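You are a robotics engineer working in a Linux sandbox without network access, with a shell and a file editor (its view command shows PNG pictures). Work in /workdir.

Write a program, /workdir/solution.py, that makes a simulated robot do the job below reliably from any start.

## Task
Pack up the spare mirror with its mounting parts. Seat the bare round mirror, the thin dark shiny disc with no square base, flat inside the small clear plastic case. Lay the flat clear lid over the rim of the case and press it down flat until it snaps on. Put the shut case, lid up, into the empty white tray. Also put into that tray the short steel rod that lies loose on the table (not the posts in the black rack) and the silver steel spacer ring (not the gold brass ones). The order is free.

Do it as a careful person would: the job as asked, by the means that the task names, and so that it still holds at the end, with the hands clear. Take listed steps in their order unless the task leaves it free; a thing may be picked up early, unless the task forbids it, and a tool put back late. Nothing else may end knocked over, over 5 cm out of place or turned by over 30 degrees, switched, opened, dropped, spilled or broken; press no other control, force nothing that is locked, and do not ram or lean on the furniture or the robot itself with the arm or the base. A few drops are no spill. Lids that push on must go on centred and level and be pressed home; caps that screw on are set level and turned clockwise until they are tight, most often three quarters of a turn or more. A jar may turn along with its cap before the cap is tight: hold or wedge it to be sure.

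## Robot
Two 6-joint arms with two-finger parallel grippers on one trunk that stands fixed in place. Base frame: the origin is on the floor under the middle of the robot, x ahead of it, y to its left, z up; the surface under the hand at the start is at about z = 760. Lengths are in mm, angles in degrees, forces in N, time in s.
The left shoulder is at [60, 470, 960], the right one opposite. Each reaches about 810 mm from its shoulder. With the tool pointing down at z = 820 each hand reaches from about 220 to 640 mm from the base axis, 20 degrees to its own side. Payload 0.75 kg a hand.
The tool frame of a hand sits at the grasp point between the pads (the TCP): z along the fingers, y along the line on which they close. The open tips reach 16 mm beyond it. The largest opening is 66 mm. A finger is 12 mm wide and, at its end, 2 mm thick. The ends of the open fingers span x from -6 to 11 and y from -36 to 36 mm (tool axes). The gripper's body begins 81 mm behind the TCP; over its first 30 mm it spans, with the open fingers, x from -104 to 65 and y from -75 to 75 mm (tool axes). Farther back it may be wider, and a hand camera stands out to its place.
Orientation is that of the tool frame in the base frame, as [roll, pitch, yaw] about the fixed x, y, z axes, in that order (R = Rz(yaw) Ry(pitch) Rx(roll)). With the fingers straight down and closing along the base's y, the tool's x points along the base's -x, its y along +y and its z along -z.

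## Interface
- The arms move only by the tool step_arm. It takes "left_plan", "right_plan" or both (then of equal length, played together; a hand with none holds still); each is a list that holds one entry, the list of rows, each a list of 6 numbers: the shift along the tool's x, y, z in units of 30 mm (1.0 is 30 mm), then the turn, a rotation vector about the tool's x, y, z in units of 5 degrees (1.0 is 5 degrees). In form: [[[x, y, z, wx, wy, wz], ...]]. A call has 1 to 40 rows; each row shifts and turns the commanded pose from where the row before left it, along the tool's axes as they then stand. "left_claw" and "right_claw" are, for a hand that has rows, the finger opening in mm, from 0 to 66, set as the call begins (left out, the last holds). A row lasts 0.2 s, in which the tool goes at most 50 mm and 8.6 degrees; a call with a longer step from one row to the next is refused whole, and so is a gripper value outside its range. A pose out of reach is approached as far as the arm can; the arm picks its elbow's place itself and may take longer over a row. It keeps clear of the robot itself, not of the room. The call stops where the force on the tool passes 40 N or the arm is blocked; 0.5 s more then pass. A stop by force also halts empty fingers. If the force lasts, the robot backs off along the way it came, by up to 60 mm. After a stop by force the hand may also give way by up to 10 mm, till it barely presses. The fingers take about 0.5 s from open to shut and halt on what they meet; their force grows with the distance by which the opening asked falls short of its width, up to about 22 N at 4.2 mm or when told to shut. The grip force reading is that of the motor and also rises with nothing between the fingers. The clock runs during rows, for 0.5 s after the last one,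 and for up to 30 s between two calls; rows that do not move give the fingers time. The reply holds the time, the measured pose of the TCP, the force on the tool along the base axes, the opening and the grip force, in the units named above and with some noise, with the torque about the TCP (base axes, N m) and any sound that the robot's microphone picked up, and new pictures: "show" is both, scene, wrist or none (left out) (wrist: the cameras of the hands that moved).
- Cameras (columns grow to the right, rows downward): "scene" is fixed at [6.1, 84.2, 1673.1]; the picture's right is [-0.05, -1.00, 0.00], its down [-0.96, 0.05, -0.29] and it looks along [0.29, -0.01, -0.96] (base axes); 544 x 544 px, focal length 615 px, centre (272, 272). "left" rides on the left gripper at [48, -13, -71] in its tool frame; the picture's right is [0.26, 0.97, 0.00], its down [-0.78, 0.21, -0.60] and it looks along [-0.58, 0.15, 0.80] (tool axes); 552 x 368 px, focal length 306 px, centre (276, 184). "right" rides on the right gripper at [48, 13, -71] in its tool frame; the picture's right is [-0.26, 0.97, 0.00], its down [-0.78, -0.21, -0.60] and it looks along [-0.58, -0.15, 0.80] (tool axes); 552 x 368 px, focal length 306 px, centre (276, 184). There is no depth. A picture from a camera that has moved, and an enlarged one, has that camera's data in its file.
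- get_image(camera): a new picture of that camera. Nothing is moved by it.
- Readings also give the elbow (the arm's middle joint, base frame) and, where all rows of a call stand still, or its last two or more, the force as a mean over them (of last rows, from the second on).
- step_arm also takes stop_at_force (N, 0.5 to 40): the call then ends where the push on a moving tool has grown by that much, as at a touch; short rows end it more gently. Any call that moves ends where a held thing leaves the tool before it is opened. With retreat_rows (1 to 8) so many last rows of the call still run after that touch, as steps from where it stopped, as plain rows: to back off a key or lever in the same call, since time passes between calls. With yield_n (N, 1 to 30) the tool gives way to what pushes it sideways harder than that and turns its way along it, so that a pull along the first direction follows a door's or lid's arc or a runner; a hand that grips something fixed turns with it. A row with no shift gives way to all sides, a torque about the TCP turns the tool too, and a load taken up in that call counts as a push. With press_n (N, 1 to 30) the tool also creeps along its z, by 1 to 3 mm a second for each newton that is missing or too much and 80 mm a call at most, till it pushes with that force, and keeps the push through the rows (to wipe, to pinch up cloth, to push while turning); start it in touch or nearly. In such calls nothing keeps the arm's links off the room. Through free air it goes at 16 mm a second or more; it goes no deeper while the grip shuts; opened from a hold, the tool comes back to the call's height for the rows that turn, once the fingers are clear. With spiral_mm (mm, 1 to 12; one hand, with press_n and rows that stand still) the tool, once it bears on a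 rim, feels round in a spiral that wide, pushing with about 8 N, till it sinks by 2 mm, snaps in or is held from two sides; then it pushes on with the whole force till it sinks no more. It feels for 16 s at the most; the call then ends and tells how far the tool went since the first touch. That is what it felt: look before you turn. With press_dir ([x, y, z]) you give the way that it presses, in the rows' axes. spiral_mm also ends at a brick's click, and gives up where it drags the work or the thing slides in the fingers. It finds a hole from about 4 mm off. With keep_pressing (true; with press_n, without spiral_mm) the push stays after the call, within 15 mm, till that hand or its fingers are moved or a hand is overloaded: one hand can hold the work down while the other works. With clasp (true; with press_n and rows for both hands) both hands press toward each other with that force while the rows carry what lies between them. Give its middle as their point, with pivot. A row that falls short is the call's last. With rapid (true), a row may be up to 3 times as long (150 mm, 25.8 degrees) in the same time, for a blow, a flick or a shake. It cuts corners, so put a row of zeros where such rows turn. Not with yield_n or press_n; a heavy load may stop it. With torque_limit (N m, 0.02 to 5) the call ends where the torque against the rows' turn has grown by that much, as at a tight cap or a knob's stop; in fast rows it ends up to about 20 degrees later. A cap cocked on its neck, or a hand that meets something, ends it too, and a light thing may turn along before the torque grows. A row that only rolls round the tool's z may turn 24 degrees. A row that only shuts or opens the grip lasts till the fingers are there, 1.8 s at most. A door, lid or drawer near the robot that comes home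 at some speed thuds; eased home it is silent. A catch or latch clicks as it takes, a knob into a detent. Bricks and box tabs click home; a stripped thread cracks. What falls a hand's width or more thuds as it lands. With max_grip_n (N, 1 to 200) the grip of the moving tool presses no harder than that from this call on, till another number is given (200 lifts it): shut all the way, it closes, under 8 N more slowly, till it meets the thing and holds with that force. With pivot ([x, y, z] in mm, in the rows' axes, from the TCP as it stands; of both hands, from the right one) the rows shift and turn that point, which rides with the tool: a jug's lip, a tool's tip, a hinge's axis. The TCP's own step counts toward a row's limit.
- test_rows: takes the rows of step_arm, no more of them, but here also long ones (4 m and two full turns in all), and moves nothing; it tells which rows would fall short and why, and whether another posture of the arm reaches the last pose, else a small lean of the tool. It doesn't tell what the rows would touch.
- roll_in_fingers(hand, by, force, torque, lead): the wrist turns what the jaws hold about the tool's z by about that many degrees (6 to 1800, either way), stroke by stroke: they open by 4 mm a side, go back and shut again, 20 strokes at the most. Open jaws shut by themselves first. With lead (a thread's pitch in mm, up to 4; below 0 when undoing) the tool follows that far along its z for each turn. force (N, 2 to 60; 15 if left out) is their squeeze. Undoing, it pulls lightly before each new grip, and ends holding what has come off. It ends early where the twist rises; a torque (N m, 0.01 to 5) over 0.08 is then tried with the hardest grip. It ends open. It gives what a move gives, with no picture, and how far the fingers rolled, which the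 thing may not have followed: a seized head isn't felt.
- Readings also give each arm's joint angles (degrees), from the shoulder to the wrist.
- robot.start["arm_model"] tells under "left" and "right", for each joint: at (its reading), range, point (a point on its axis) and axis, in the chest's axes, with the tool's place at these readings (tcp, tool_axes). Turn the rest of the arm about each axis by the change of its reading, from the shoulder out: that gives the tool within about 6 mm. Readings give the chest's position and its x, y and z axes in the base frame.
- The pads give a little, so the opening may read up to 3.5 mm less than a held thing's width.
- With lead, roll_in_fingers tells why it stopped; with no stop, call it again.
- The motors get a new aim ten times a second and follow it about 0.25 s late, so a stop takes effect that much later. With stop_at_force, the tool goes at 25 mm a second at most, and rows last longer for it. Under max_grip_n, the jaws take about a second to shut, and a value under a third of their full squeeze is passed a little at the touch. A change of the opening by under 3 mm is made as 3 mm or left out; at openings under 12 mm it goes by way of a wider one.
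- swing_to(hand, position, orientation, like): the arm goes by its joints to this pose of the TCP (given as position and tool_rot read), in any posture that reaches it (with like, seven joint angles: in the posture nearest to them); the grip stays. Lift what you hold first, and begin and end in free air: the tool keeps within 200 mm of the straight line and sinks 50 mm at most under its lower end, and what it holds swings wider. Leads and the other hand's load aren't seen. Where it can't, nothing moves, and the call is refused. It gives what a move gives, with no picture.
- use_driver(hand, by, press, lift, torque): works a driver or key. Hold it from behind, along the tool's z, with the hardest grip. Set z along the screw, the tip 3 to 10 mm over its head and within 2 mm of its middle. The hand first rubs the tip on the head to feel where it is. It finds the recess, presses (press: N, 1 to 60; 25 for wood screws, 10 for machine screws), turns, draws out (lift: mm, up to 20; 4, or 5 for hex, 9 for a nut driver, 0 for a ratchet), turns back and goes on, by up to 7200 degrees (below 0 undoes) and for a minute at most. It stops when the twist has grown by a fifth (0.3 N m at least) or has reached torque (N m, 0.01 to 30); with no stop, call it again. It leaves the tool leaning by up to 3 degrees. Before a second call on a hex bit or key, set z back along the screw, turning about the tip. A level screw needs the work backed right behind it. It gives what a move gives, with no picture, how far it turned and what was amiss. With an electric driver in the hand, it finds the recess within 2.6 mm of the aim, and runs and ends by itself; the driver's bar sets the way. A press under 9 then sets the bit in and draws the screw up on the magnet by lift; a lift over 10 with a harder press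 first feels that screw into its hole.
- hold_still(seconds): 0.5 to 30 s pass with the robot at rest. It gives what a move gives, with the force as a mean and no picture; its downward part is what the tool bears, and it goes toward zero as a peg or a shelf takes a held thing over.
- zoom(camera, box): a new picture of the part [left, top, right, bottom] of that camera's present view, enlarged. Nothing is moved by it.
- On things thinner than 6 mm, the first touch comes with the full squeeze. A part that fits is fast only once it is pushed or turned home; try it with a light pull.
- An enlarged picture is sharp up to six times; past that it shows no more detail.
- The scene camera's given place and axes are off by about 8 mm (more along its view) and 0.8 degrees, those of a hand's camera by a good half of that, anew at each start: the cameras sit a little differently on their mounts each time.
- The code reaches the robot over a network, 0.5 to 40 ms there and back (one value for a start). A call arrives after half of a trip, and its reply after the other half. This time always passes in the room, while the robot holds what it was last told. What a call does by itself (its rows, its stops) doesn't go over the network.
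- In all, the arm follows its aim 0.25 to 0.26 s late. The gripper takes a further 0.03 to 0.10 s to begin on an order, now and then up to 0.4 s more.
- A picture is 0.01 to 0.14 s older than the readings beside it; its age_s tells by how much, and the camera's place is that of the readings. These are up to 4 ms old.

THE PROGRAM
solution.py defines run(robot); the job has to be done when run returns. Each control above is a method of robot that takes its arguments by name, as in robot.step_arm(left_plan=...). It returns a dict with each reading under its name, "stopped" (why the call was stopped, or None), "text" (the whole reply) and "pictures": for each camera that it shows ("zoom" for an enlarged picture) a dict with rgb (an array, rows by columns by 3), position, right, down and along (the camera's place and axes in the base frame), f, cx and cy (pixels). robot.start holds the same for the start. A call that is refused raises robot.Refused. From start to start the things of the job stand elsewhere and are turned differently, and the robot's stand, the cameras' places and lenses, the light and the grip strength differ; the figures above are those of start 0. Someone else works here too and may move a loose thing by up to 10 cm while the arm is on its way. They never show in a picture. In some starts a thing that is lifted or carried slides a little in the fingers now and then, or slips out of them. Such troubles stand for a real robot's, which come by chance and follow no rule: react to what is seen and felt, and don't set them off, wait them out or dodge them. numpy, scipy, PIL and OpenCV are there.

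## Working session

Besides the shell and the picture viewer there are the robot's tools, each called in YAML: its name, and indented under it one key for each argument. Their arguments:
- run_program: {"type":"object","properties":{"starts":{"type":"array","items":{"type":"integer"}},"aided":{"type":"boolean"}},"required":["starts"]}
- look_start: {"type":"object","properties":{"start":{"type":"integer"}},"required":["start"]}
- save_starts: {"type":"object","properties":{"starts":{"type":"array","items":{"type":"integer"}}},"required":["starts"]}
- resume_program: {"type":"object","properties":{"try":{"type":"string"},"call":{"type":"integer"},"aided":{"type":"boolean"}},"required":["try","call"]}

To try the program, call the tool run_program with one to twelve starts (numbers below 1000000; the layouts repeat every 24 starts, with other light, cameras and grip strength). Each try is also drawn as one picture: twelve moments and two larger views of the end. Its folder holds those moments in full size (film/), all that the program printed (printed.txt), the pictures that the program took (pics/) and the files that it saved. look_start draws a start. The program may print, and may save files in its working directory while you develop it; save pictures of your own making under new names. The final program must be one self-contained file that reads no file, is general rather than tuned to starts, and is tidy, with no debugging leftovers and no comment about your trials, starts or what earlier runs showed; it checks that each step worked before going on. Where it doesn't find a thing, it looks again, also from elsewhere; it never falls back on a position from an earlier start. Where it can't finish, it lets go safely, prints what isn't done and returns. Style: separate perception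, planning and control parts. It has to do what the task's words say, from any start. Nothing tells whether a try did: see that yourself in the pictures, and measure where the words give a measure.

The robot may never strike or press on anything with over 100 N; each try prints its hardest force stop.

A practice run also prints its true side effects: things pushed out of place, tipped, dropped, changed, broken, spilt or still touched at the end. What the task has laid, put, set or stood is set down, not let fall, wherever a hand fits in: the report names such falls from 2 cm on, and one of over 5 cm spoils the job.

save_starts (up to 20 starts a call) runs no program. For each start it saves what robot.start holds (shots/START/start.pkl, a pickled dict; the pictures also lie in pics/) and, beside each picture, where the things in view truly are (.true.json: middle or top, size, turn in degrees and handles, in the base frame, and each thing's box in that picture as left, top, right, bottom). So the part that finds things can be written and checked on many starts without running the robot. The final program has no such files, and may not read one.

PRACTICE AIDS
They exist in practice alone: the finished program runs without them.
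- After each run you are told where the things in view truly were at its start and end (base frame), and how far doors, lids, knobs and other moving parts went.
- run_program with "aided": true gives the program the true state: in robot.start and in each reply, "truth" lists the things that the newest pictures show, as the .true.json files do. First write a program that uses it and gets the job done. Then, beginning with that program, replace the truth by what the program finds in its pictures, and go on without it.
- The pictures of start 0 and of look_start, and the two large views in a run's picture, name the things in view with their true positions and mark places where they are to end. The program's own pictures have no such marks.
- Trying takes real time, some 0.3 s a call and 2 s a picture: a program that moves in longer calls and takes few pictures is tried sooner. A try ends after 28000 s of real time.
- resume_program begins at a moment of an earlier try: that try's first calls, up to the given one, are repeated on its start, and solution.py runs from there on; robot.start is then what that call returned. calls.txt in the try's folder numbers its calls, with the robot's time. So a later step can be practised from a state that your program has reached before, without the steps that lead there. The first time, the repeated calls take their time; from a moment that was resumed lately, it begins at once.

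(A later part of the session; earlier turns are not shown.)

```bash
cd /workdir; cat src/p3_edges.py src/p4_things.py
```

```text
# --------------------------------------------------------------------------------------
# Perception: fitting wire models to edges
# --------------------------------------------------------------------------------------
# A wire is an array of short 3D strokes, shaped (n, 2, 3), along the edges of a thing.

def strokes(corners, spacing):
    """A wire along a polyline."""
    corners = np.asarray(corners, float)
    along = np.r_[0, np.cumsum(np.linalg.norm(np.diff(corners, axis=0), axis=1))]
    count = max(1, int(round(along[-1] / spacing)))
    at = (np.arange(count)[:, None] + [0.4, 0.6]) * along[-1] / count
    return np.stack([np.interp(at, along, corners[:, k]) for k in range(3)], -1)


def edge_profiles(view, wire, reach):
    """Crisp-edge strength across each stroke, with the strokes' pixels and normals."""
    ends = view.project(wire)
    middle, tangent = ends.mean(1), ends[:, 1] - ends[:, 0]
    tangent /= np.linalg.norm(tangent, axis=1, keepdims=True) + 1e-9
    normal = tangent[:, ::-1] * (1, -1)
    offsets = np.arange(-reach - 4, reach + 4.1, 0.5)
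    pixels = middle[:, None] + offsets[:, None] * normal[:, None]
    tone = np.mean([cv2.remap(view.tone, (pixels + k * tangent[:, None]).astype(np.float32), None,
                              cv2.INTER_LINEAR, borderMode=cv2.BORDER_REPLICATE)
                    for k in (-2, -1, 0, 1, 2)], 0)
    fine, coarse = (ndimage.gaussian_filter1d(tone, s, axis=1, order=1) for s in (1.2, 4.0))
    strength = np.linalg.norm(fine, axis=2) - np.linalg.norm(coarse, axis=2)
    shown = view.shows(pixels)
    return middle, normal, offsets, np.maximum(2 * strength, 0) * shown, shown[:, len(offsets) // 2]


def fit_wire(view, wire_of, doubt, slack):
    """Moves a wire model onto the edges, which lie within about `slack` mm of it.

    `wire_of(values)` builds the wire; the values start at zero and may be off by `doubt`.
    """
    values = np.zeros(len(doubt))
    for widths in ((1.0, 0.8, 0.6, 0.45), (0.35, 0.25, 0.15, 0.0, 0.0)):
        base, wire = values, wire_of(values)
        span = min(slack * float(view.pixels_per_mm(wire.mean((0, 1)))), 20)
        middle, normal, offsets, strength, shown = edge_profiles(
            view, wire, np.ceil(2 * span * widths[0]))
        jac = np.column_stack([
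            ((view.project(wire_of(base + d)).mean(1) - middle) * normal).sum(1) / d.sum()
            for d in np.diag(doubt * 1e-3)])[shown]
        peaks = strength >= ndimage.maximum_filter1d(strength, 3, axis=1)
        power = (ndimage.maximum_filter1d(peaks, 3, axis=1) * strength ** 2
                 / (0.2 * ndimage.maximum_filter1d(strength, 5, axis=1) ** 1.5 + 0.015 ** 2))[shown]
        for width in widths:
            sigma = max(width * span, 0.9)
            pull = power * np.exp(-0.5 * ((offsets - (jac @ (values - base))[:, None]) / sigma) ** 2)
            total = pull.sum(1) + 1e-9
            weight = total / (total + 0.7) / sigma ** 2
            values = base + np.linalg.solve(
                np.diag(doubt ** -2) + jac.T @ (jac * weight[:, None]),
                jac.T @ (weight * (pull @ offsets) / total) - base / doubt ** 2)
    return values


def scan_wire(view, wire_of, limits, contrast):
    """The values, tried all over a grid within these limits, that put a wire best on the edges."""
    wire = wire_of(np.zeros(len(limits)))
    pixels = view.project(wire).mean(1)
    moves = np.array([view.project(wire_of(d)).mean(1) - pixels for d in np.diag(limits)])
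    sizes = np.linalg.norm(moves, axis=2)[:, view.shows(pixels)].max(1, initial=0)
    _, normal, offsets, strength, shown = edge_profiles(view, wire, np.ceil(sizes.sum()))
    counts = 2 * np.minimum(np.ceil(sizes / 1.3), 14).astype(int) + 1
    grid = np.array(list(itertools.product(*(np.linspace(-1, 1, n) * (n > 1) for n in counts))), np.float32)
    hits = ndimage.maximum_filter1d(strength / (strength + contrast), 3, axis=1)[shown]
    index = 2 * (grid @ np.float32((moves * normal).sum(2)[:, shown]) - offsets[0])
    score = hits[np.arange(len(hits)), np.clip(np.rint(index).astype(int), 0, len(offsets) - 1)].sum(1)
    return limits * grid[np.argmax(score - 0.02 * len(hits) * (grid ** 2).sum(1))]


def wire_support(view, wire, contrast):
    """The share of the visible wire that lies on edges of this contrast, and the visible share."""
    _, _, offsets, strength, shown = edge_profiles(view, wire, 1)
    hits = np.minimum(strength[shown][:, np.abs(offsets) <= 1].max(1) / contrast, 1)
    return hits.sum() / max(len(hits), 12), shown.mean()


def box_wire(length, width, z, corner, spacing=2.0):
    """The four straight sides of a rounded rectangle, running anticlockwise."""
    a, b = length / 2, width / 2
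    c, d = a - corner, b - corner
    sides = (((a, -d), (a, d)), ((c, b), (-c, b)), ((-a, d), (-a, -d)), ((-c, -b), (c, -b)))
    return np.concatenate([strokes(at_height(side, z), spacing) for side in sides])


def circle_wire(radius, z, count=40):
    angles = (np.arange(count)[:, None] + [0.4, 0.6]) * 2 * np.pi / count
    return at_height(radius * np.stack([np.cos(angles), np.sin(angles)], -1), z)


def sideways(wire, eye):
    """Unit vectors across each stroke as the eye sees it; outward on an anticlockwise wire."""
    across = np.cross(wire[:, 1] - wire[:, 0], eye - wire[:, 0])
    return (across / np.linalg.norm(across, axis=1, keepdims=True))[:, None]


def faces(wire, eye):
    """Where the upright wall under an anticlockwise wire faces the eye."""
    return sideways(wire, eye)[:, 0, 2] < 0


# --------------------------------------------------------------------------------------
# Perception: the things of the job
# --------------------------------------------------------------------------------------

@dataclass(frozen=True)
class Kind:
    """Shape of a thing. Its frame has the origin under its middle and x along its length."""
    name: str
    length: float
    width: float
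    height: float
    contrast: float  # how strong its edges are at least
    sure: float  # the share of them that must show, for it to be taken as found
    round: bool = False


MIRROR = Kind("mirror", 25.4, 25.4, 6.0, 0.06, 0.8, round=True)
SPACER = Kind("spacer ring", 25.0, 25.0, 11.0, 0.08, 0.86, round=True)
ROD = Kind("rod", 50.0, 12.7, 12.7, 0.2, 0.86)
LID = Kind("lid", 72.0, 52.0, 6.5, 0.035, 0.9)
CASE = Kind("case", 70.0, 50.0, 22.0, 0.05, 0.88)
TRAY = Kind("tray", 150.0, 110.0, 18.0, 0.04, 0.8)
KINDS = (TRAY, CASE, LID, ROD, SPACER, MIRROR)
FLOOR = {TRAY: 3.8, CASE: 4.0}  # height of a container's floor
SPACER_BORE = 6.6
RIB_HEIGHT, RIB_PLACE = 4.0, 29.75  # the lid's plate stands on two ribs, which go into the case
WALL = {CASE: 3.0, TRAY: 2.0}
TAPER = {CASE: 0.3, TRAY: 3.0}  # how far the foot stands back from the rim


def wire_of(kind, eye):
    """The edges of a thing as an eye sees them, both in the thing's frame."""
    if kind.round:
        top = circle_wire(kind.width / 2, kind.height - 0.4)
        foot = (top * (1, 1, 0) + (0, 0, 0.4))[faces(top, eye)]
        parts = [top, foot]
        if kind is SPACER:
            parts.append(circle_wire(SPACER_BORE / 2, kind.height, 12))
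    elif kind is ROD:
        radius, half = kind.width / 2, kind.length / 2
        axis = strokes([[1 - half, 0, radius], [half - 1, 0, radius]], 2.0)
        parts = [axis + side * radius * sideways(axis, eye) for side in (-1, 1)]
        for side in (-1, 1):
            end = circle_wire(radius - 0.3, 0, 24)[..., [2, 0, 1]] + (side * half, 0, radius)
            outward = np.abs(sideways(end, eye)[:, 0, 0]) > 0.6
            lit = ((end[:, 0] - (side * half, 0, radius)) * (eye - end[:, 0])).sum(1) > 0
            parts.append(end[outward & (lit != (side * eye[0] > half))])
    elif kind is LID:
        top = box_wire(kind.length, kind.width, kind.height - 0.2, 2)
        parts = [top - faces(top, eye)[:, None, None] * (0, 0, kind.height - 0.2 - RIB_HEIGHT)]
        for middle, side in itertools.product((-RIB_PLACE, RIB_PLACE), (-1, 1)):
            x = middle + 1.1 * side
            z = 0.4 if side * (eye[0] - x) > 0 else RIB_HEIGHT
            parts.append(strokes([[x, -14, z], [x, 14, z]], 3.0))
    else:
        wall, corner = WALL[kind], 0.07 * kind.length
        rim = box_wire(kind.length - wall, kind.width - wall, kind.height - 0.7, corner,
                       kind.length / 35)
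        foot = box_wire(kind.length - wall, kind.width - wall, 1.0, corner, kind.length / 35)
        foot = foot + (wall / 2 - TAPER[kind]) * sideways(foot, np.array([0, 0, 1e6]))
        across = 1.1 * sideways(rim, eye)
        near = faces(foot, eye)
        parts = [foot[near], (rim + across)[near == (kind is TRAY)], rim - across]
    return np.concatenate(parts)


def top_outline(kind):
    """The level outline by which a thing is searched for."""
    if kind.round:
        return circle_wire(kind.width / 2, kind.height, 36)
    if kind is ROD:
        return box_wire(kind.length, kind.width, kind.height / 2, 2, 3.0)
    inset = WALL.get(kind, 0)
    return box_wire(kind.length - inset, kind.width - inset, kind.height - inset / 2,
                    0.05 * kind.length, kind.length / 14)


@dataclass(frozen=True, eq=False)
class Thing:
    kind: Kind
    pose: np.ndarray
    support: float = 1.0  # share of its visible edges that were seen
    shown: float = 1.0  # share of its edges that were in view

    @property
    def xy(self):
        return self.pose[:2, 3]

    @property
    def foot(self):
        return self.pose[2, 3]

    @property
    def yaw(self):
        return heading(self.pose)

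    def wire(self, view):
        return wire_of(self.kind, apply(inverse(self.pose), view.eye))

    def hull(self, view, margin=0.0):
        """The pixels of its outline, widened by this many mm."""
        kind = self.kind
        if kind.round:
            ring = circle_wire(kind.width / 2 + margin, 0, 24).mean(1)
        else:
            ring = box_wire(kind.length + 2 * margin, kind.width + 2 * margin, 0, 0.5).mean(1)
        pixels = view.project(apply(self.pose, np.vstack([ring, ring + (0, 0, kind.height)])))
        return cv2.convexHull(pixels.astype(np.float32))[:, 0]

    def distance(self, xy):
        """How far places lie outside its footprint; negative inside."""
        local = np.abs((np.asarray(xy) - self.xy) @ rot_z(self.yaw)[:2, :2])
        if self.kind.round:
            return np.linalg.norm(local, axis=-1) - self.kind.width / 2
        over = local - (self.kind.length / 2, self.kind.width / 2)
        return np.linalg.norm(np.maximum(over, 0), axis=-1) + np.minimum(over.max(-1), 0)


def lying(kind, xy, yaw, foot=TABLE):
    return Thing(kind, pose(rot_z(yaw), [xy[0], xy[1], foot]))


def footprint(kind, step=4.0):
    """Points all over the underside of a thing, in its frame."""
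    xs, ys = (np.linspace(-size / 2, size / 2, int(size / step) + 2) for size in (kind.length, kind.width))
    points = at_height(np.stack(np.meshgrid(xs, ys), -1).reshape(-1, 2), 0)
    if kind.round:
        points /= np.maximum(np.linalg.norm(points, axis=1, keepdims=True) / (kind.width / 2), 1)
    return points


FLAT = (2.0, 2.0, 0.05, 1e-4, 1e-4, 3 * DEG)  # doubt of a thing that lies on a known level
HELD = (2.0, 0.3, 1.0, 0.3 * DEG, 3 * DEG, 0.5 * DEG)  # and of one between the fingers


def refine(thing, view, doubt=FLAT, slacks=(2.5, 1.0)):
    """The thing, moved onto its edges in the view. `doubt` is along and about its own axes."""
    doubt = np.array(doubt)
    if thing.kind.round:
        doubt[5] = 1e-4
    for slack in slacks:
        wire, start = thing.wire(view), thing.pose

        def placed(values):
            return start @ pose(rot(values[3:]), values[:3])

        end = placed(fit_wire(view, lambda values: apply(placed(values), wire), doubt, slack))
        thing = Thing(thing.kind, end, *wire_support(view, apply(end, wire), thing.kind.contrast))
    return thing


def settle(thing, view, reach):
    """The thing at the place within this reach where it fits the view best."""
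    wire = thing.wire(view)

    def placed(values):
        return thing.pose @ pose(rot_z(values[2]), (values[0], values[1], 0))

    turn = 0 if thing.kind.round else reach / thing.kind.length
    values = scan_wire(view, lambda values: apply(placed(values), wire), np.array([reach, reach, turn]),
                       2 * thing.kind.contrast)
    return refine(Thing(thing.kind, placed(values)), view, slacks=(1.2, 0.8))


class EdgeMap:
    """Crisp edges of a view by direction, on one level, for searching outlines.

    The table's texture is soft, so crisp edges stand out even where a clear part is faint.
    """
    DIRECTIONS = 18

    def __init__(self, view, low, high, level):
        self.view, self.level, self.grid = view, level, Grid(low, high, 1.0)
        rows, cols = self.grid.shape
        fine_grid = Grid(self.grid.low - 0.25, self.grid.low - 0.3 + (rows, cols), 0.5)
        image, valid = view.flatten(fine_grid, level)
        tone = np.log(image + 25)
        slopes = [[cv2.Sobel(blur(tone, sigma), cv2.CV_32F, dx, 1 - dx, ksize=1) / 2
                   for dx in (0, 1)] for sigma in (0.6, 2.0)]
        strengths = []
        for angle in np.arange(self.DIRECTIONS) * np.pi / self.DIRECTIONS:
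            c, s = float(np.cos(angle)), float(np.sin(angle))
            line = np.zeros((9, 9), np.float32)
            for t in range(-4, 5):
                line[4 + round(-s * t), 4 + round(c * t)] += 1 / 9
            fine, coarse = (cv2.filter2D(cv2.addWeighted(a, c, b, s, 0), -1, line) for a, b in slopes)
            ones = np.ones((1, 3), np.float32)
            crisp = (np.sqrt(cv2.transform(fine * fine, ones))
                     - 1.3 * np.sqrt(cv2.transform(coarse * coarse, ones)))
            strengths.append(np.maximum(crisp, 0) * valid)
        floor = 0.008 + 1.5 * blur(np.mean(strengths, 0), 5)
        self.edges = []
        for strength in strengths:
            share = cv2.dilate(strength ** 2 / (strength ** 2 + floor ** 2), np.ones((3, 3)))
            self.edges.append(cv2.resize(share, (cols, rows), interpolation=cv2.INTER_AREA))
        self.valid = cv2.resize(np.float32(valid), (cols, rows), interpolation=cv2.INTER_AREA)

    def search(self, kind, count=12):
        """The best few places for the outline of this kind."""
        outline, eye = top_outline(kind), self.view.eye
        scale = (eye[2] - self.level) / (eye[2] - TABLE - outline[0, 0, 2])
        yaws = [0.0] if kind.round else np.arange(0, np.pi, 3.0 / kind.length)
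        pad = int(kind.length * scale)
        rows, cols = self.grid.shape
        layers = [np.pad(edge + 0.35 * (1 - self.valid), pad, constant_values=0.2)
                  for edge in self.edges]
        best, best_yaw = np.zeros((rows, cols), np.float32), np.zeros((rows, cols), np.float32)
        for yaw in yaws:
            turned = scale * outline[..., :2] @ rot_z(yaw)[:2, :2].T
            normals = np.angle((turned[:, 1] - turned[:, 0]) @ [1, 1j]) + np.pi / 2
            total = np.zeros((rows, cols), np.float32)
            for (i, j), k in zip(np.rint(turned.mean(1)).astype(int) + pad,
                                 np.rint(normals * self.DIRECTIONS / np.pi).astype(int)):
                total += layers[k % self.DIRECTIONS][i:i + rows, j:j + cols]
            best_yaw[total > best] = yaw
            best = np.maximum(best, total)
        found = []
        for _ in range(count):
            i, j = np.unravel_index(best.argmax(), best.shape)
            xy = eye[:2] + (self.grid.place((i, j)) - eye[:2]) / scale
            found.append(replace(lying(kind, xy, best_yaw[i, j]), support=best[i, j] / len(outline)))
            cv2.circle(best, (int(j), int(i)), 7, 0, -1)
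        return found


def colours_at(view, pixels):
    pixels = np.reshape(pixels, (-1, 2))
    pixels = np.rint(pixels[view.shows(pixels)]).astype(int)
    return view.rgb[pixels[:, 1], pixels[:, 0]]


def colours_around(thing, view, margins):
    rings = [thing.hull(view, margin) for margin in margins]
    rings = [at_height(np.vstack([ring, ring[:1]]), 0) for ring in rings]
    return colours_at(view, np.vstack([strokes(ring, 2.0)[:, 0, :2] for ring in rings]))


def bore_share(ring, view):
    """How much of a bore's outline shows in the middle of a ring's top."""
    wire = apply(ring.pose, circle_wire(SPACER_BORE / 2, SPACER.height, 16))
    shifts = itertools.product((-0.5, 0, 0.5), (-0.5, 0, 0.5), (0,))
    return max(wire_support(view, wire + shift, SPACER.contrast)[0] for shift in shifts)


def looks_right(thing, view):
    """Rules out look-alikes: parts on a base or in a rack, brass rings, a ring for a mirror."""
    if thing.kind in (TRAY, CASE, LID):
        return True
    close, wide = colours_around(thing, view, (2.5, 4, 6)), colours_around(thing, view, (15, 25, 35))
    own = colours_at(view, view.project(apply(thing.pose, footprint(thing.kind) * 0.8
                                              + (0, 0, thing.kind.height))))
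    if min(len(close), len(wide), len(own)) < 10:
        return False
    table = np.percentile(wide, 70, axis=0) + 10

    def golden(colours):
        relative = (colours + 10) / table
        return relative[:, 2] < 0.68 * relative[:, :2].mean(1)

    if np.mean(golden(close) | (close.mean(1) < 0.4 * table.mean())) > 0.4:
        return False
    if thing.kind is ROD:
        return golden(own).mean() < 0.5
    if thing.kind is SPACER:
        return golden(own).mean() < 0.5 and bore_share(thing, view) > 0.62
    return bore_share(refine(Thing(SPACER, thing.pose), view), view) < 0.62


def level_for(kind, xy, others):
    """The height on which a thing rests here."""
    level = TABLE
    for other in others:
        if other.kind in FLOOR and other.kind.width > kind.width and other.distance(xy) < -4:
            level = max(level, other.foot + FLOOR[other.kind])
    return level


def fits_among(thing, others):
    """False if the thing would take up the place of another."""
    for other in others:
        if other.kind in (TRAY, CASE, LID) and other.kind.width > thing.kind.width + 5:
            continue
        if other.distance(thing.xy) < 0.3 * thing.kind.width and thing.kind.width < other.kind.width + 5:
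            return False
    return True


def find(kind, edges, others):
    """The best match for this kind anywhere in the edge map, or None."""
    matches = []
    for guess in edges.search(kind):
        if not fits_among(guess, others):
            continue
        thing = settle(lying(kind, guess.xy, guess.yaw, level_for(kind, guess.xy, others)), edges.view, 6)
        if thing.support > kind.sure and thing.shown > 0.5 and looks_right(thing, edges.view):
            matches.append((thing.support + 0.5 * guess.support, thing))
    return max(matches, key=lambda match: match[0])[1] if matches else None


def confirm(thing, view):
    """The thing as the view shows it, if it is still about where it was; else None."""
    same = settle(thing, view, 8)
    support = same.support
    if thing.kind is ROD:  # it mirrors a plain floor and may hardly stand out from it
        support = wire_support(view, apply(same.pose, same.wire(view)), ROD.contrast / 3)[0]
    stayed = support > thing.kind.sure - 0.1 and same.shown > 0.2 and looks_right(same, view)
    return same if stayed else None


def find_again(thing, view, others):
    """The thing in a hand view: where it was, else anywhere around there, else None."""
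    same, half = confirm(thing, view), 120 + 0.6 * thing.kind.length
    return same or find(thing.kind, EdgeMap(view, thing.xy - half, thing.xy + half,
                                            TABLE + thing.kind.height), others)


def hide(view, thing):
    """Marks the part of a view that a thing takes up; the lid is clear but for its edges."""
    hidden, outline = np.zeros_like(view.valid), np.rint(thing.hull(view, 1.0)).astype(np.int32)
    if thing.kind is LID:
        cv2.polylines(hidden, [outline], True, 1, 9)
    else:
        cv2.fillConvexPoly(hidden, outline, 1)
    view.valid = view.valid * (1 - hidden)


def have_stayed(lid, case, view):
    """True if the view shows the held lid and the case under it just where they should be."""
    shares = []
    for thing in (lid, case):
        wire = apply(thing.pose, thing.wire(view))
        shifts = itertools.product((-0.7, 0, 0.7), (-0.7, 0, 0.7), (0,))
        shares.append(max(wire_support(view, wire + shift, thing.kind.contrast)[0] for shift in shifts))
    view.shares = shares  # DEV
    return min(shares) > 0.75


def centred(thing, hand):
    """A thing in the frame of the hand that has shut on it, and so centred and squared it."""
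    local = inverse(hand) @ thing.pose
    turn = 0 if thing.kind.round else -wrap(heading(local), np.pi)
    return Thing(thing.kind, nudged(local, np.array([0, -local[1, 3], 0, 0, 0, turn])))


def find_clutter(board, things, grid):
    """Holes of the table that something other than these things hides."""
    nodes = np.array(list(board.holes))
    low = nodes.min(0) - 3
    hidden = np.ones(nodes.max(0) - low + 4, bool)
    hidden[tuple((nodes - low).T)] = False
    places = board.origin + (np.moveaxis(np.indices(hidden.shape), 0, -1) + low) @ board.axes.T
    front = np.percentile([hole[0] for hole in board.holes.values()], 2)
    inside = np.all((grid.index(places) > 12) & (grid.index(places) < np.subtract(grid.shape, 12)), -1)
    hidden &= inside & (places[..., 0] > front + HOLE_PITCH / 2)
    for thing in things:
        hidden &= thing.distance(places) > 10 + 0.6 * thing.kind.height
    return places[hidden & (ndimage.uniform_filter(hidden * 9.0, 3) > 2.5)], front - HOLE_PITCH / 2
```

```bash
cd /workdir; cat src/p5_hand.py src/p6_plan.py
```

```text
# --------------------------------------------------------------------------------------
# Perception: the hands
# --------------------------------------------------------------------------------------
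# A hand's frame lies midway between its fingertips. z points up the fingers, y along the
# line on which they close, and the hand camera looks toward +x.

HAND_IN_TOOL = pose(np.diag([-1.0, 1, -1]), (2.8, 0, 17.0))


def finger_section(opening, side, height):
    """Corners of a finger at this height over its tip: inner near, inner far, outer far, near."""
    near, far = -4.87 - 0.207 * height, 4.87 + 0.349 * height
    inner = side * (opening / 2 + 0.094 * height)
    outer = side * (opening / 2 + 2.0 + 0.426 * height)
    return np.array([[near, inner, height], [far, inner, height],
                     [far, outer, height], [near, outer, height]])


def finger_outline(opening, height):
    """The fingers' outline as the hand camera sees it; the dark side is always the same."""
    parts = []
    for side in (-1, 1):
        tip, top = finger_section(opening, side, 0), finger_section(opening, side, height)
        for a, b in ((top[3], tip[3]), (tip[0], tip[1]), (tip[1], top[1])):
            parts.append(strokes([a, b][::-side], 1.0)[1:-1])
    return np.concatenate(parts)


def find_mount(view, mount, opening):
    """The camera's true pose on its hand, from the outline of the open fingers; or None."""
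    def sample(image, pixels):
        return cv2.remap(image, pixels.astype(np.float32), None, cv2.INTER_LINEAR,
                         borderMode=cv2.BORDER_REPLICATE)

    def across(wire, camera):
        ends = view.project(wire, camera)
        tangent = ends[:, 1] - ends[:, 0]
        return ends.mean(1), tangent[:, ::-1] * (1, -1) / np.linalg.norm(tangent, axis=1)[:, None]

    grey, wire = view.rgb[..., :2].mean(2), finger_outline(opening, 15)
    _, normal = across(wire, mount)
    shifts = np.array(list(itertools.product(np.arange(-14.0, 14.1), repeat=3)))
    pixels = view.project(wire.mean(1) - shifts[:, None], mount)
    dark = blur(np.clip(grey, 30, 90), 1)
    contrast = (sample(dark, pixels + 2 * normal) - sample(dark, pixels - 2 * normal)).mean(1)
    twist, prior = np.r_[shifts[contrast.argmax()], 0, 0, 0], np.r_[[4.0] * 3, [0.3 * DEG] * 3]
    offsets = np.arange(-5, 5.1, 0.25)
    for height in (15, 30, 30):
        wire = finger_outline(opening, height)
        middle, normal = across(wire, nudged(mount, twist))
        profiles = sample(grey, middle[:, None] + offsets[:, None] * normal[:, None])
        slopes = ndimage.gaussian_filter1d(profiles, 2.5, axis=1, order=1)
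        miss = offsets[slopes.argmax(1)]
        good = (slopes.max(1) > 2.5) & (np.abs(miss) < 4.6) & view.shows(middle, 6)

        def residuals(x):
            moved = view.project(wire.mean(1), nudged(mount, x)) - middle
            return np.r_[(((moved * normal).sum(1) - miss) / np.hypot(0.5, miss))[good], x / prior]

        twist, _ = gauss_newton(residuals, twist, TWIST_STEPS, 2)
    view.mount_share = np.mean(good & (np.abs(miss) < 1.1))  # DEV
    return nudged(mount, twist) if np.mean(good & (np.abs(miss) < 1.1)) > 0.55 else None


def mask_fingers(view, mount, opening):
    """Marks the part of a hand view that the fingers hide."""
    hidden = np.zeros_like(view.valid)
    for side in (-1, 1):
        corners = np.vstack([finger_section(opening, side, h) for h in (0, 62)])
        hull = cv2.convexHull(np.rint(view.project(corners, mount)).astype(np.int32))
        cv2.fillConvexPoly(hidden, hull, 1)
    view.valid = 1 - cv2.dilate(hidden, disc(4 * view.f / 306))


class Chain:
    """Kinematics of an arm: between joint readings and the pose that they give the hand."""

    def __init__(self, start, side):
        model = {key: np.array(value) for key, value in start["arm_model"][side].items()}
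        chest = pose(np.transpose(start["chest axes"]), start["chest position"])
        self.used = used = np.linalg.norm(model["axis"], axis=1) > 0.5
        self.rest, self.limits = DEG * model["at"][used], DEG * model["range"][used]
        self.points = apply(chest, model["point"][used])
        self.axes = model["axis"][used] @ chest[:3, :3].T
        self.axes /= np.linalg.norm(self.axes, axis=1, keepdims=True)
        tool = pose(Rotation.from_matrix(model["tool_axes"].T).as_matrix(), model["tcp"])
        self.hand = chest @ tool @ HAND_IN_TOOL
        self.shoulder, self.wrist = self.points[1], apply(inverse(self.hand), self.points[4])

    def forward(self, joints):
        """The hand's pose, and its twist for each joint's turn."""
        moved, axes, points = np.eye(4), [], []
        turns = rot(self.axes * (joints - self.rest)[:, None])
        for axis, point, turn in zip(self.axes, self.points, turns):
            axes.append(moved[:3, :3] @ axis)
            points.append(apply(moved, point))
            moved = moved @ pose(turn, point - turn @ point)
        hand = moved @ self.hand
        return hand, np.hstack([np.cross(axes, hand[:3, 3] - np.array(points)), axes]).T

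    def solve(self, hand, near):
        """Joint angles for this pose, or None if it is out of reach."""
        joints = np.array(near, float)
        for _ in range(60):
            now, jac = self.forward(joints)
            step = np.linalg.lstsq(jac, twist_between(now, hand), rcond=None)[0]
            joints += step * min(1, 0.3 / (np.abs(step).max() + 1e-12))
            if np.abs(step).max() < 1e-5:
                return wrap(joints)
        return None

    def posture(self, hand):
        """Joint angles for this pose in the arm's usual posture, or None."""
        def bearing(p):
            return np.angle((apply(p, self.wrist) - self.shoulder)[:2] @ [1, 1j])

        near = self.rest.copy()
        near[0] += wrap(bearing(hand) - bearing(self.hand)) * self.axes[0, 2]
        rough, jac = self.forward(near)
        near[5] += twist_between(rough, hand)[3:] @ jac[3:, 5]
        return self.solve(hand, near)

    def allows(self, joints):
        margin = 8 * DEG
        return bool(np.all((joints > self.limits[:, 0] + margin) & (joints < self.limits[:, 1] - margin)))


class PoseError:
    """How far a hand truly lies from its reading, learnt from camera fixes.

    A Gaussian process: joint offsets, sag and frame offsets, and a smooth remainder.
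    """
    NOISE = np.r_[[0.3] * 3, [0.1 * DEG] * 3]
    REMAINDER = np.r_[[1.2] * 3, [0.3 * DEG] * 3]
    RANGE = DEG * np.array([25, 25, 30, 25, 30, 60])

    def __init__(self, chain):
        self.chain, self.fixes = chain, []
        self.inverse, self.weights = np.zeros((0, 0)), np.zeros(0)

    def _effects(self, joints):
        hand, jac = self.chain.forward(joints)
        frame = np.eye(6)
        frame[:3, 3:] = np.cross(np.eye(3), hand[:3, 3] - (350, 0, TABLE)).T
        return np.hstack([jac * 2 * DEG, jac * jac[2] / 500 * DEG,
                          frame * np.r_[[7] * 3, [0.4 * DEG] * 3],
                          np.kron(np.eye(2), hand[:3, :3]) * np.r_[[1.5] * 3, [0.5 * DEG] * 3]])

    def _kernel(self, joints, effects):
        blocks = [effects @ other_effects.T + np.diag(self.REMAINDER ** 2)
                  * np.exp(-0.5 * np.sum(((joints - other) / self.RANGE) ** 2))
                  for other, other_effects, _ in self.fixes]
        return np.hstack([np.zeros((6, 0))] + blocks)

    def add(self, joints, true_pose):
        twist = twist_between(self.chain.forward(joints)[0], true_pose)
        self.fixes = self.fixes[-29:] + [(joints, self._effects(joints), twist)]
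        age = np.arange(len(self.fixes))[::-1]
        noise = np.outer(1 + np.minimum(age, 2), self.NOISE).ravel()
        kernel = np.vstack([self._kernel(*fix[:2]) for fix in self.fixes])
        self.inverse = np.linalg.inv(kernel + np.diag(noise ** 2))
        self.weights = self.inverse @ np.concatenate([fix[2] for fix in self.fixes])

    def twist(self, joints):
        return self._kernel(joints, self._effects(joints)) @ self.weights

    def doubt(self, joints):
        """How far off the corrected position may still be."""
        effects = self._effects(joints)
        kernel = self._kernel(joints, effects)
        spread = effects @ effects.T + np.diag(self.REMAINDER ** 2) - kernel @ self.inverse @ kernel.T
        return float(np.sqrt(np.diag(spread)[:2].max()))


# --------------------------------------------------------------------------------------
# Planning: which arm takes a thing, how, and where exactly it goes
# --------------------------------------------------------------------------------------

@dataclass(frozen=True)
class Grip:
    """How a kind of thing is held; always across its width."""
    tip: float  # height of the fingertips over its foot
    opening: float  # on the way down to it
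    release: float  # on letting go
    force: float
    back: float = 0.0  # the hand stands back from the middle, so its camera sees both ends


GRIPS = {MIRROR: Grip(1.2, 42, 33, 15), SPACER: Grip(3.0, 42, 34, 15), ROD: Grip(1.8, 30, 22, 18),
         LID: Grip(1.2, 66, 64, 12, back=7), CASE: Grip(7.0, 66, 60, 14)}
LID_SEAT = CASE.height - RIB_HEIGHT  # the foot of a shut lid, over that of the case
EASY = 12.0  # a plan that costs more is worth a detour by way of the shared zone


@dataclass(frozen=True, eq=False)
class Plan:
    side: str
    grasp: np.ndarray  # the hand's pose in the thing's frame
    cost: float


def penalty(value, soft, hard, weight):
    """Nothing up to `soft`, rising to `weight` at `hard`, and infinite beyond."""
    share = np.maximum((value - soft) / (hard - soft), 0)
    return np.where(share > 1, np.inf, weight * share ** 2)


def spread(poses, points):
    return np.einsum("nij,pj->npi", poses[:, :3, :3], points) + poses[:, None, :3, 3]


def finger_points(opening):
    sections = np.array([finger_section(opening, side, height)
                         for side in (-1, 1) for height in range(0, 29, 4)])
    return np.concatenate([sections, (sections + np.roll(sections, 1, 1)) / 2]).reshape(-1, 3)


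def clearance(points, obstacles):
    """How near each set of points comes to the things, or their walls, that reach up to it."""
    least = np.full(len(points), 50.0)
    for other in obstacles:
        gap, share = other.distance(points[..., :2]), (points[..., 2] - other.foot) / other.kind.height
        if other.kind in WALL:
            gap = np.maximum(gap, -gap - WALL[other.kind] - TAPER[other.kind] * (1 - share))
        least = np.minimum(least, np.where(share < 1.1, gap, 50).min(1))
    return least


def is_in(thing, container):
    """True if a thing's whole footprint lies within the container."""
    return bool(container.distance(apply(thing.pose, footprint(thing.kind))[:, :2]).max() < 0)


def grasps(kind):
    """The ways to hold a thing: turned about the vertical, and leaning to gain reach."""
    grip = GRIPS[kind]
    turns = np.arange(0, 360, 15 if kind.round else 180) * DEG
    leans = np.array([0, -8, 8]) * DEG
    return np.array([pose(rot_z(turn), (0, 0, grip.tip + 4 * abs(lean)))
                     @ pose(rot([0, lean, 0]), (-grip.back, 0, 0))
                     for turn in turns for lean in leans])


class Planner:
    """Weighs hand poses and resting places by reach, view and room."""
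    BODY = at_height(Grid((-62, -75), (108, 76), 24).points().reshape(-1, 2), 98)

    def __init__(self, chains, clutter, front):
        self.chains, self.front = chains, front
        self.clutter = cKDTree(np.vstack([clutter, [(1e4, 0)]]))

    def _crowding(self, points, reach):
        """The share of each set of points that is near things which are not of the job."""
        return np.mean(self.clutter.query(points[..., :2], distance_upper_bound=reach)[0] < reach, 1)

    def hand_cost(self, side, hands, opening, obstacles):
        chain = self.chains[side]
        wrist = spread(hands, chain.wrist[None])[:, 0] - chain.shoulder
        reach = np.linalg.norm(wrist, axis=1)
        roll = wrap(heading(hands) - np.arctan2(wrist[:, 1], wrist[:, 0]))
        cost = (penalty(reach, 530, 592, 12) + penalty(-reach, -260, -170, 8)
                + penalty(np.abs(roll), 120 * DEG, 158 * DEG, 4)
                + penalty(np.abs(heading(hands)), 45 * DEG, 181 * DEG, 8)
                + 300 * (1 - hands[:, 2, 2]))
        usable = np.isfinite(cost)
        fingers = spread(hands[usable], finger_points(opening))
        cost[usable] += (penalty(-clearance(fingers, obstacles), -12, -0.5, 8)
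                         + 4 * self._crowding(fingers[:, ::9], 18)
                         + 10 * self._crowding(spread(hands[usable], self.BODY), 25))
        return cost

    def goals(self, kind, base, things):
        """Poses at which a thing could be set down on this base, and their costs.

        With no base, they lie on the table where both arms reach.
        """
        turns = np.arange(0, 360, 15 if kind.round else 30 if base is None else 90) * DEG
        obstacles = [other for other in things.values() if other.kind not in riders(kind, things)]
        if base is None:
            frame, places = np.eye(4), at_height(Grid((230, -90), (400, 91), 15).points(), TABLE)
        elif kind is LID:
            return things[CASE].pose @ [pose(rot_z(turn), (0, 0, LID_SEAT)) for turn in (0, np.pi)], np.zeros(2)
        elif base is CASE:
            frame, places = things[CASE].pose, at_height([(0, 0)], FLOOR[CASE])
        else:
            along, across = ((28, 33), (0, 4)) if kind is CASE else ((24, 32, 40), (17, 23, 29))
            places = [(a * x, b * y) for x in along for y in across for a in (-1, 1) for b in (-1, 1)]
            frame, places = things[TRAY].pose, at_height(np.unique(places, axis=0), FLOOR[TRAY])
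        poses = frame @ [pose(rot_z(turn), place) for place in places.reshape(-1, 3) for turn in turns]
        points = spread(poses, footprint(kind))
        cost = penalty(-clearance(points, obstacles), -25 if base is None else -12, -3, 6)
        if base is None:
            cost += 30 * self._crowding(points[:, ::5], 22)
            cost += penalty(self.front - points[..., 0].min(1), -40, -12, 4)
            for chain in self.chains.values():
                cost += penalty(np.linalg.norm(poses[:, :2, 3] - chain.shoulder[:2], axis=1), 510, 578, 6)
            for other in obstacles:
                cost[other.distance(poses[:, :2, 3]) < 0] = np.inf
        elif base is TRAY:
            ends = (poses[:, :3, 3] - frame[:3, 3]) @ frame[:3, 0]
            for other in obstacles:
                if other.kind in (ROD, SPACER) and kind is not CASE and is_in(other, things[TRAY]):
                    cost += 4 * (ends * apply(inverse(frame), other.pose[:3, 3])[0] < 0)
        best = np.argsort(cost, kind="stable")[:500]
        best = best[np.isfinite(cost[best])]
        return poses[best], cost[best]

    def _place_costs(self, side, kind, grasp, poses, things):
        ignored = riders(kind, things) + [CASE] * (kind is LID)
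        obstacles = [other for other in things.values() if other.kind not in ignored]
        return self.hand_cost(side, poses @ grasp, GRIPS[kind].release, obstacles)

    def best_goal(self, side, kind, grasp, base, things, near=None):
        """Where to set down a thing that is held like this; it rather keeps to the pose `near`."""
        poses, cost = self.goals(kind, base, things)
        if len(poses):
            cost = cost + self._place_costs(side, kind, grasp, poses, things)
            if near is not None:
                cost += np.minimum(np.linalg.norm(poses[:, :2, 3] - near[:2, 3], axis=1) / 4
                                   + np.abs(wrap(heading(poses) - heading(near))) / (8 * DEG), 2)
        if not np.isfinite(cost).any():
            raise Trouble(f"the {side} arm has no place to put the {kind.name}")
        return poses[cost.argmin()]

    def transfer(self, kind, base, things, avoid=()):
        """The cheapest way to take a thing to this base; its cost is infinite if there is none.

        `avoid` lists hand poses that have been tried in vain.
        """
        thing, options = things[kind], grasps(kind)
        poses, goal_cost = self.goals(kind, base, things)
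        obstacles = [other for other in things.values() if other.kind not in riders(kind, things)
                     and not (other.kind is CASE and kind is LID and thing.foot > TABLE + 10)]
        hands, best = thing.pose @ options, Plan("", np.eye(4), np.inf)
        for side in self.chains if len(poses) else ():
            costs = self.hand_cost(side, hands, GRIPS[kind].opening, obstacles)
            for hand in avoid:
                costs += 2.5 * ((np.linalg.norm(hands[:, :2, 3] - hand[:2, 3], axis=1) < 25)
                                & (np.abs(wrap(heading(hands) - heading(hand))) < 40 * DEG))
            for lean in range(3):
                order = lean + 3 * np.argsort(costs[lean::3])[:1 if kind.round else 2]
                for k in order[costs[order] < best.cost]:
                    cost = costs[k] + np.min(goal_cost + self._place_costs(side, kind, options[k], poses, things))
                    if cost < best.cost:
                        best = Plan(side, options[k], float(cost))
        return best

    def beside(self, side, seat, grasp, things):
        """A pose for the held lid next to its seat, from which the camera shows both apart."""
        hand = rot_z(heading(seat @ grasp))
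        poses = np.array([nudged(seat, np.r_[hand @ (x, y, 0), 0, 0, 0]) for x in (-14, -6) for y in (-68, 68)])
        points = spread(poses, footprint(LID)) * (1, 1, 0) + (0, 0, TABLE)
        below = [thing for thing in things.values() if thing.kind not in (LID, CASE)]
        cost = (self.hand_cost(side, poses @ grasp, LID.width, []) + 30 * self._crowding(points[:, ::5], 22)
                + 4 * (clearance(points, below) < 12) + 8 * (points[..., 0].min(1) < self.front + 10)
                + np.linalg.norm(poses[:, :2, 3] - things[LID].xy, axis=1) / 200)
        return poses[cost.argmin()]

    def lookout(self, place):
        """The side and the pose of a hand that looks over the table from this place, or None."""
        hands = np.array([pose(rot_z(turn), place) for turn in np.arange(-40, 41, 20) * DEG])
        costs = {side: self.hand_cost(side, hands, 66, []) + np.abs(heading(hands)) for side in self.chains}
        side = min(costs, key=lambda side: costs[side].min())
        return (side, hands[costs[side].argmin()]) if np.isfinite(costs[side]).any() else None

    def is_shared(self, thing):
        """True if both arms work on this thing with ease."""
        return all(np.linalg.norm(thing.xy - chain.shoulder[:2]) < 562 for chain in self.chains.values())


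def riders(kind, things):
    """The kinds of the things that move along with this one, itself included."""
    if kind not in FLOOR or kind not in things:
        return [kind]
    base = things[kind]
    return [other.kind for other in things.values()
            if other is base or (other.foot > base.foot + 1 and base.distance(other.xy) < 0)]
```

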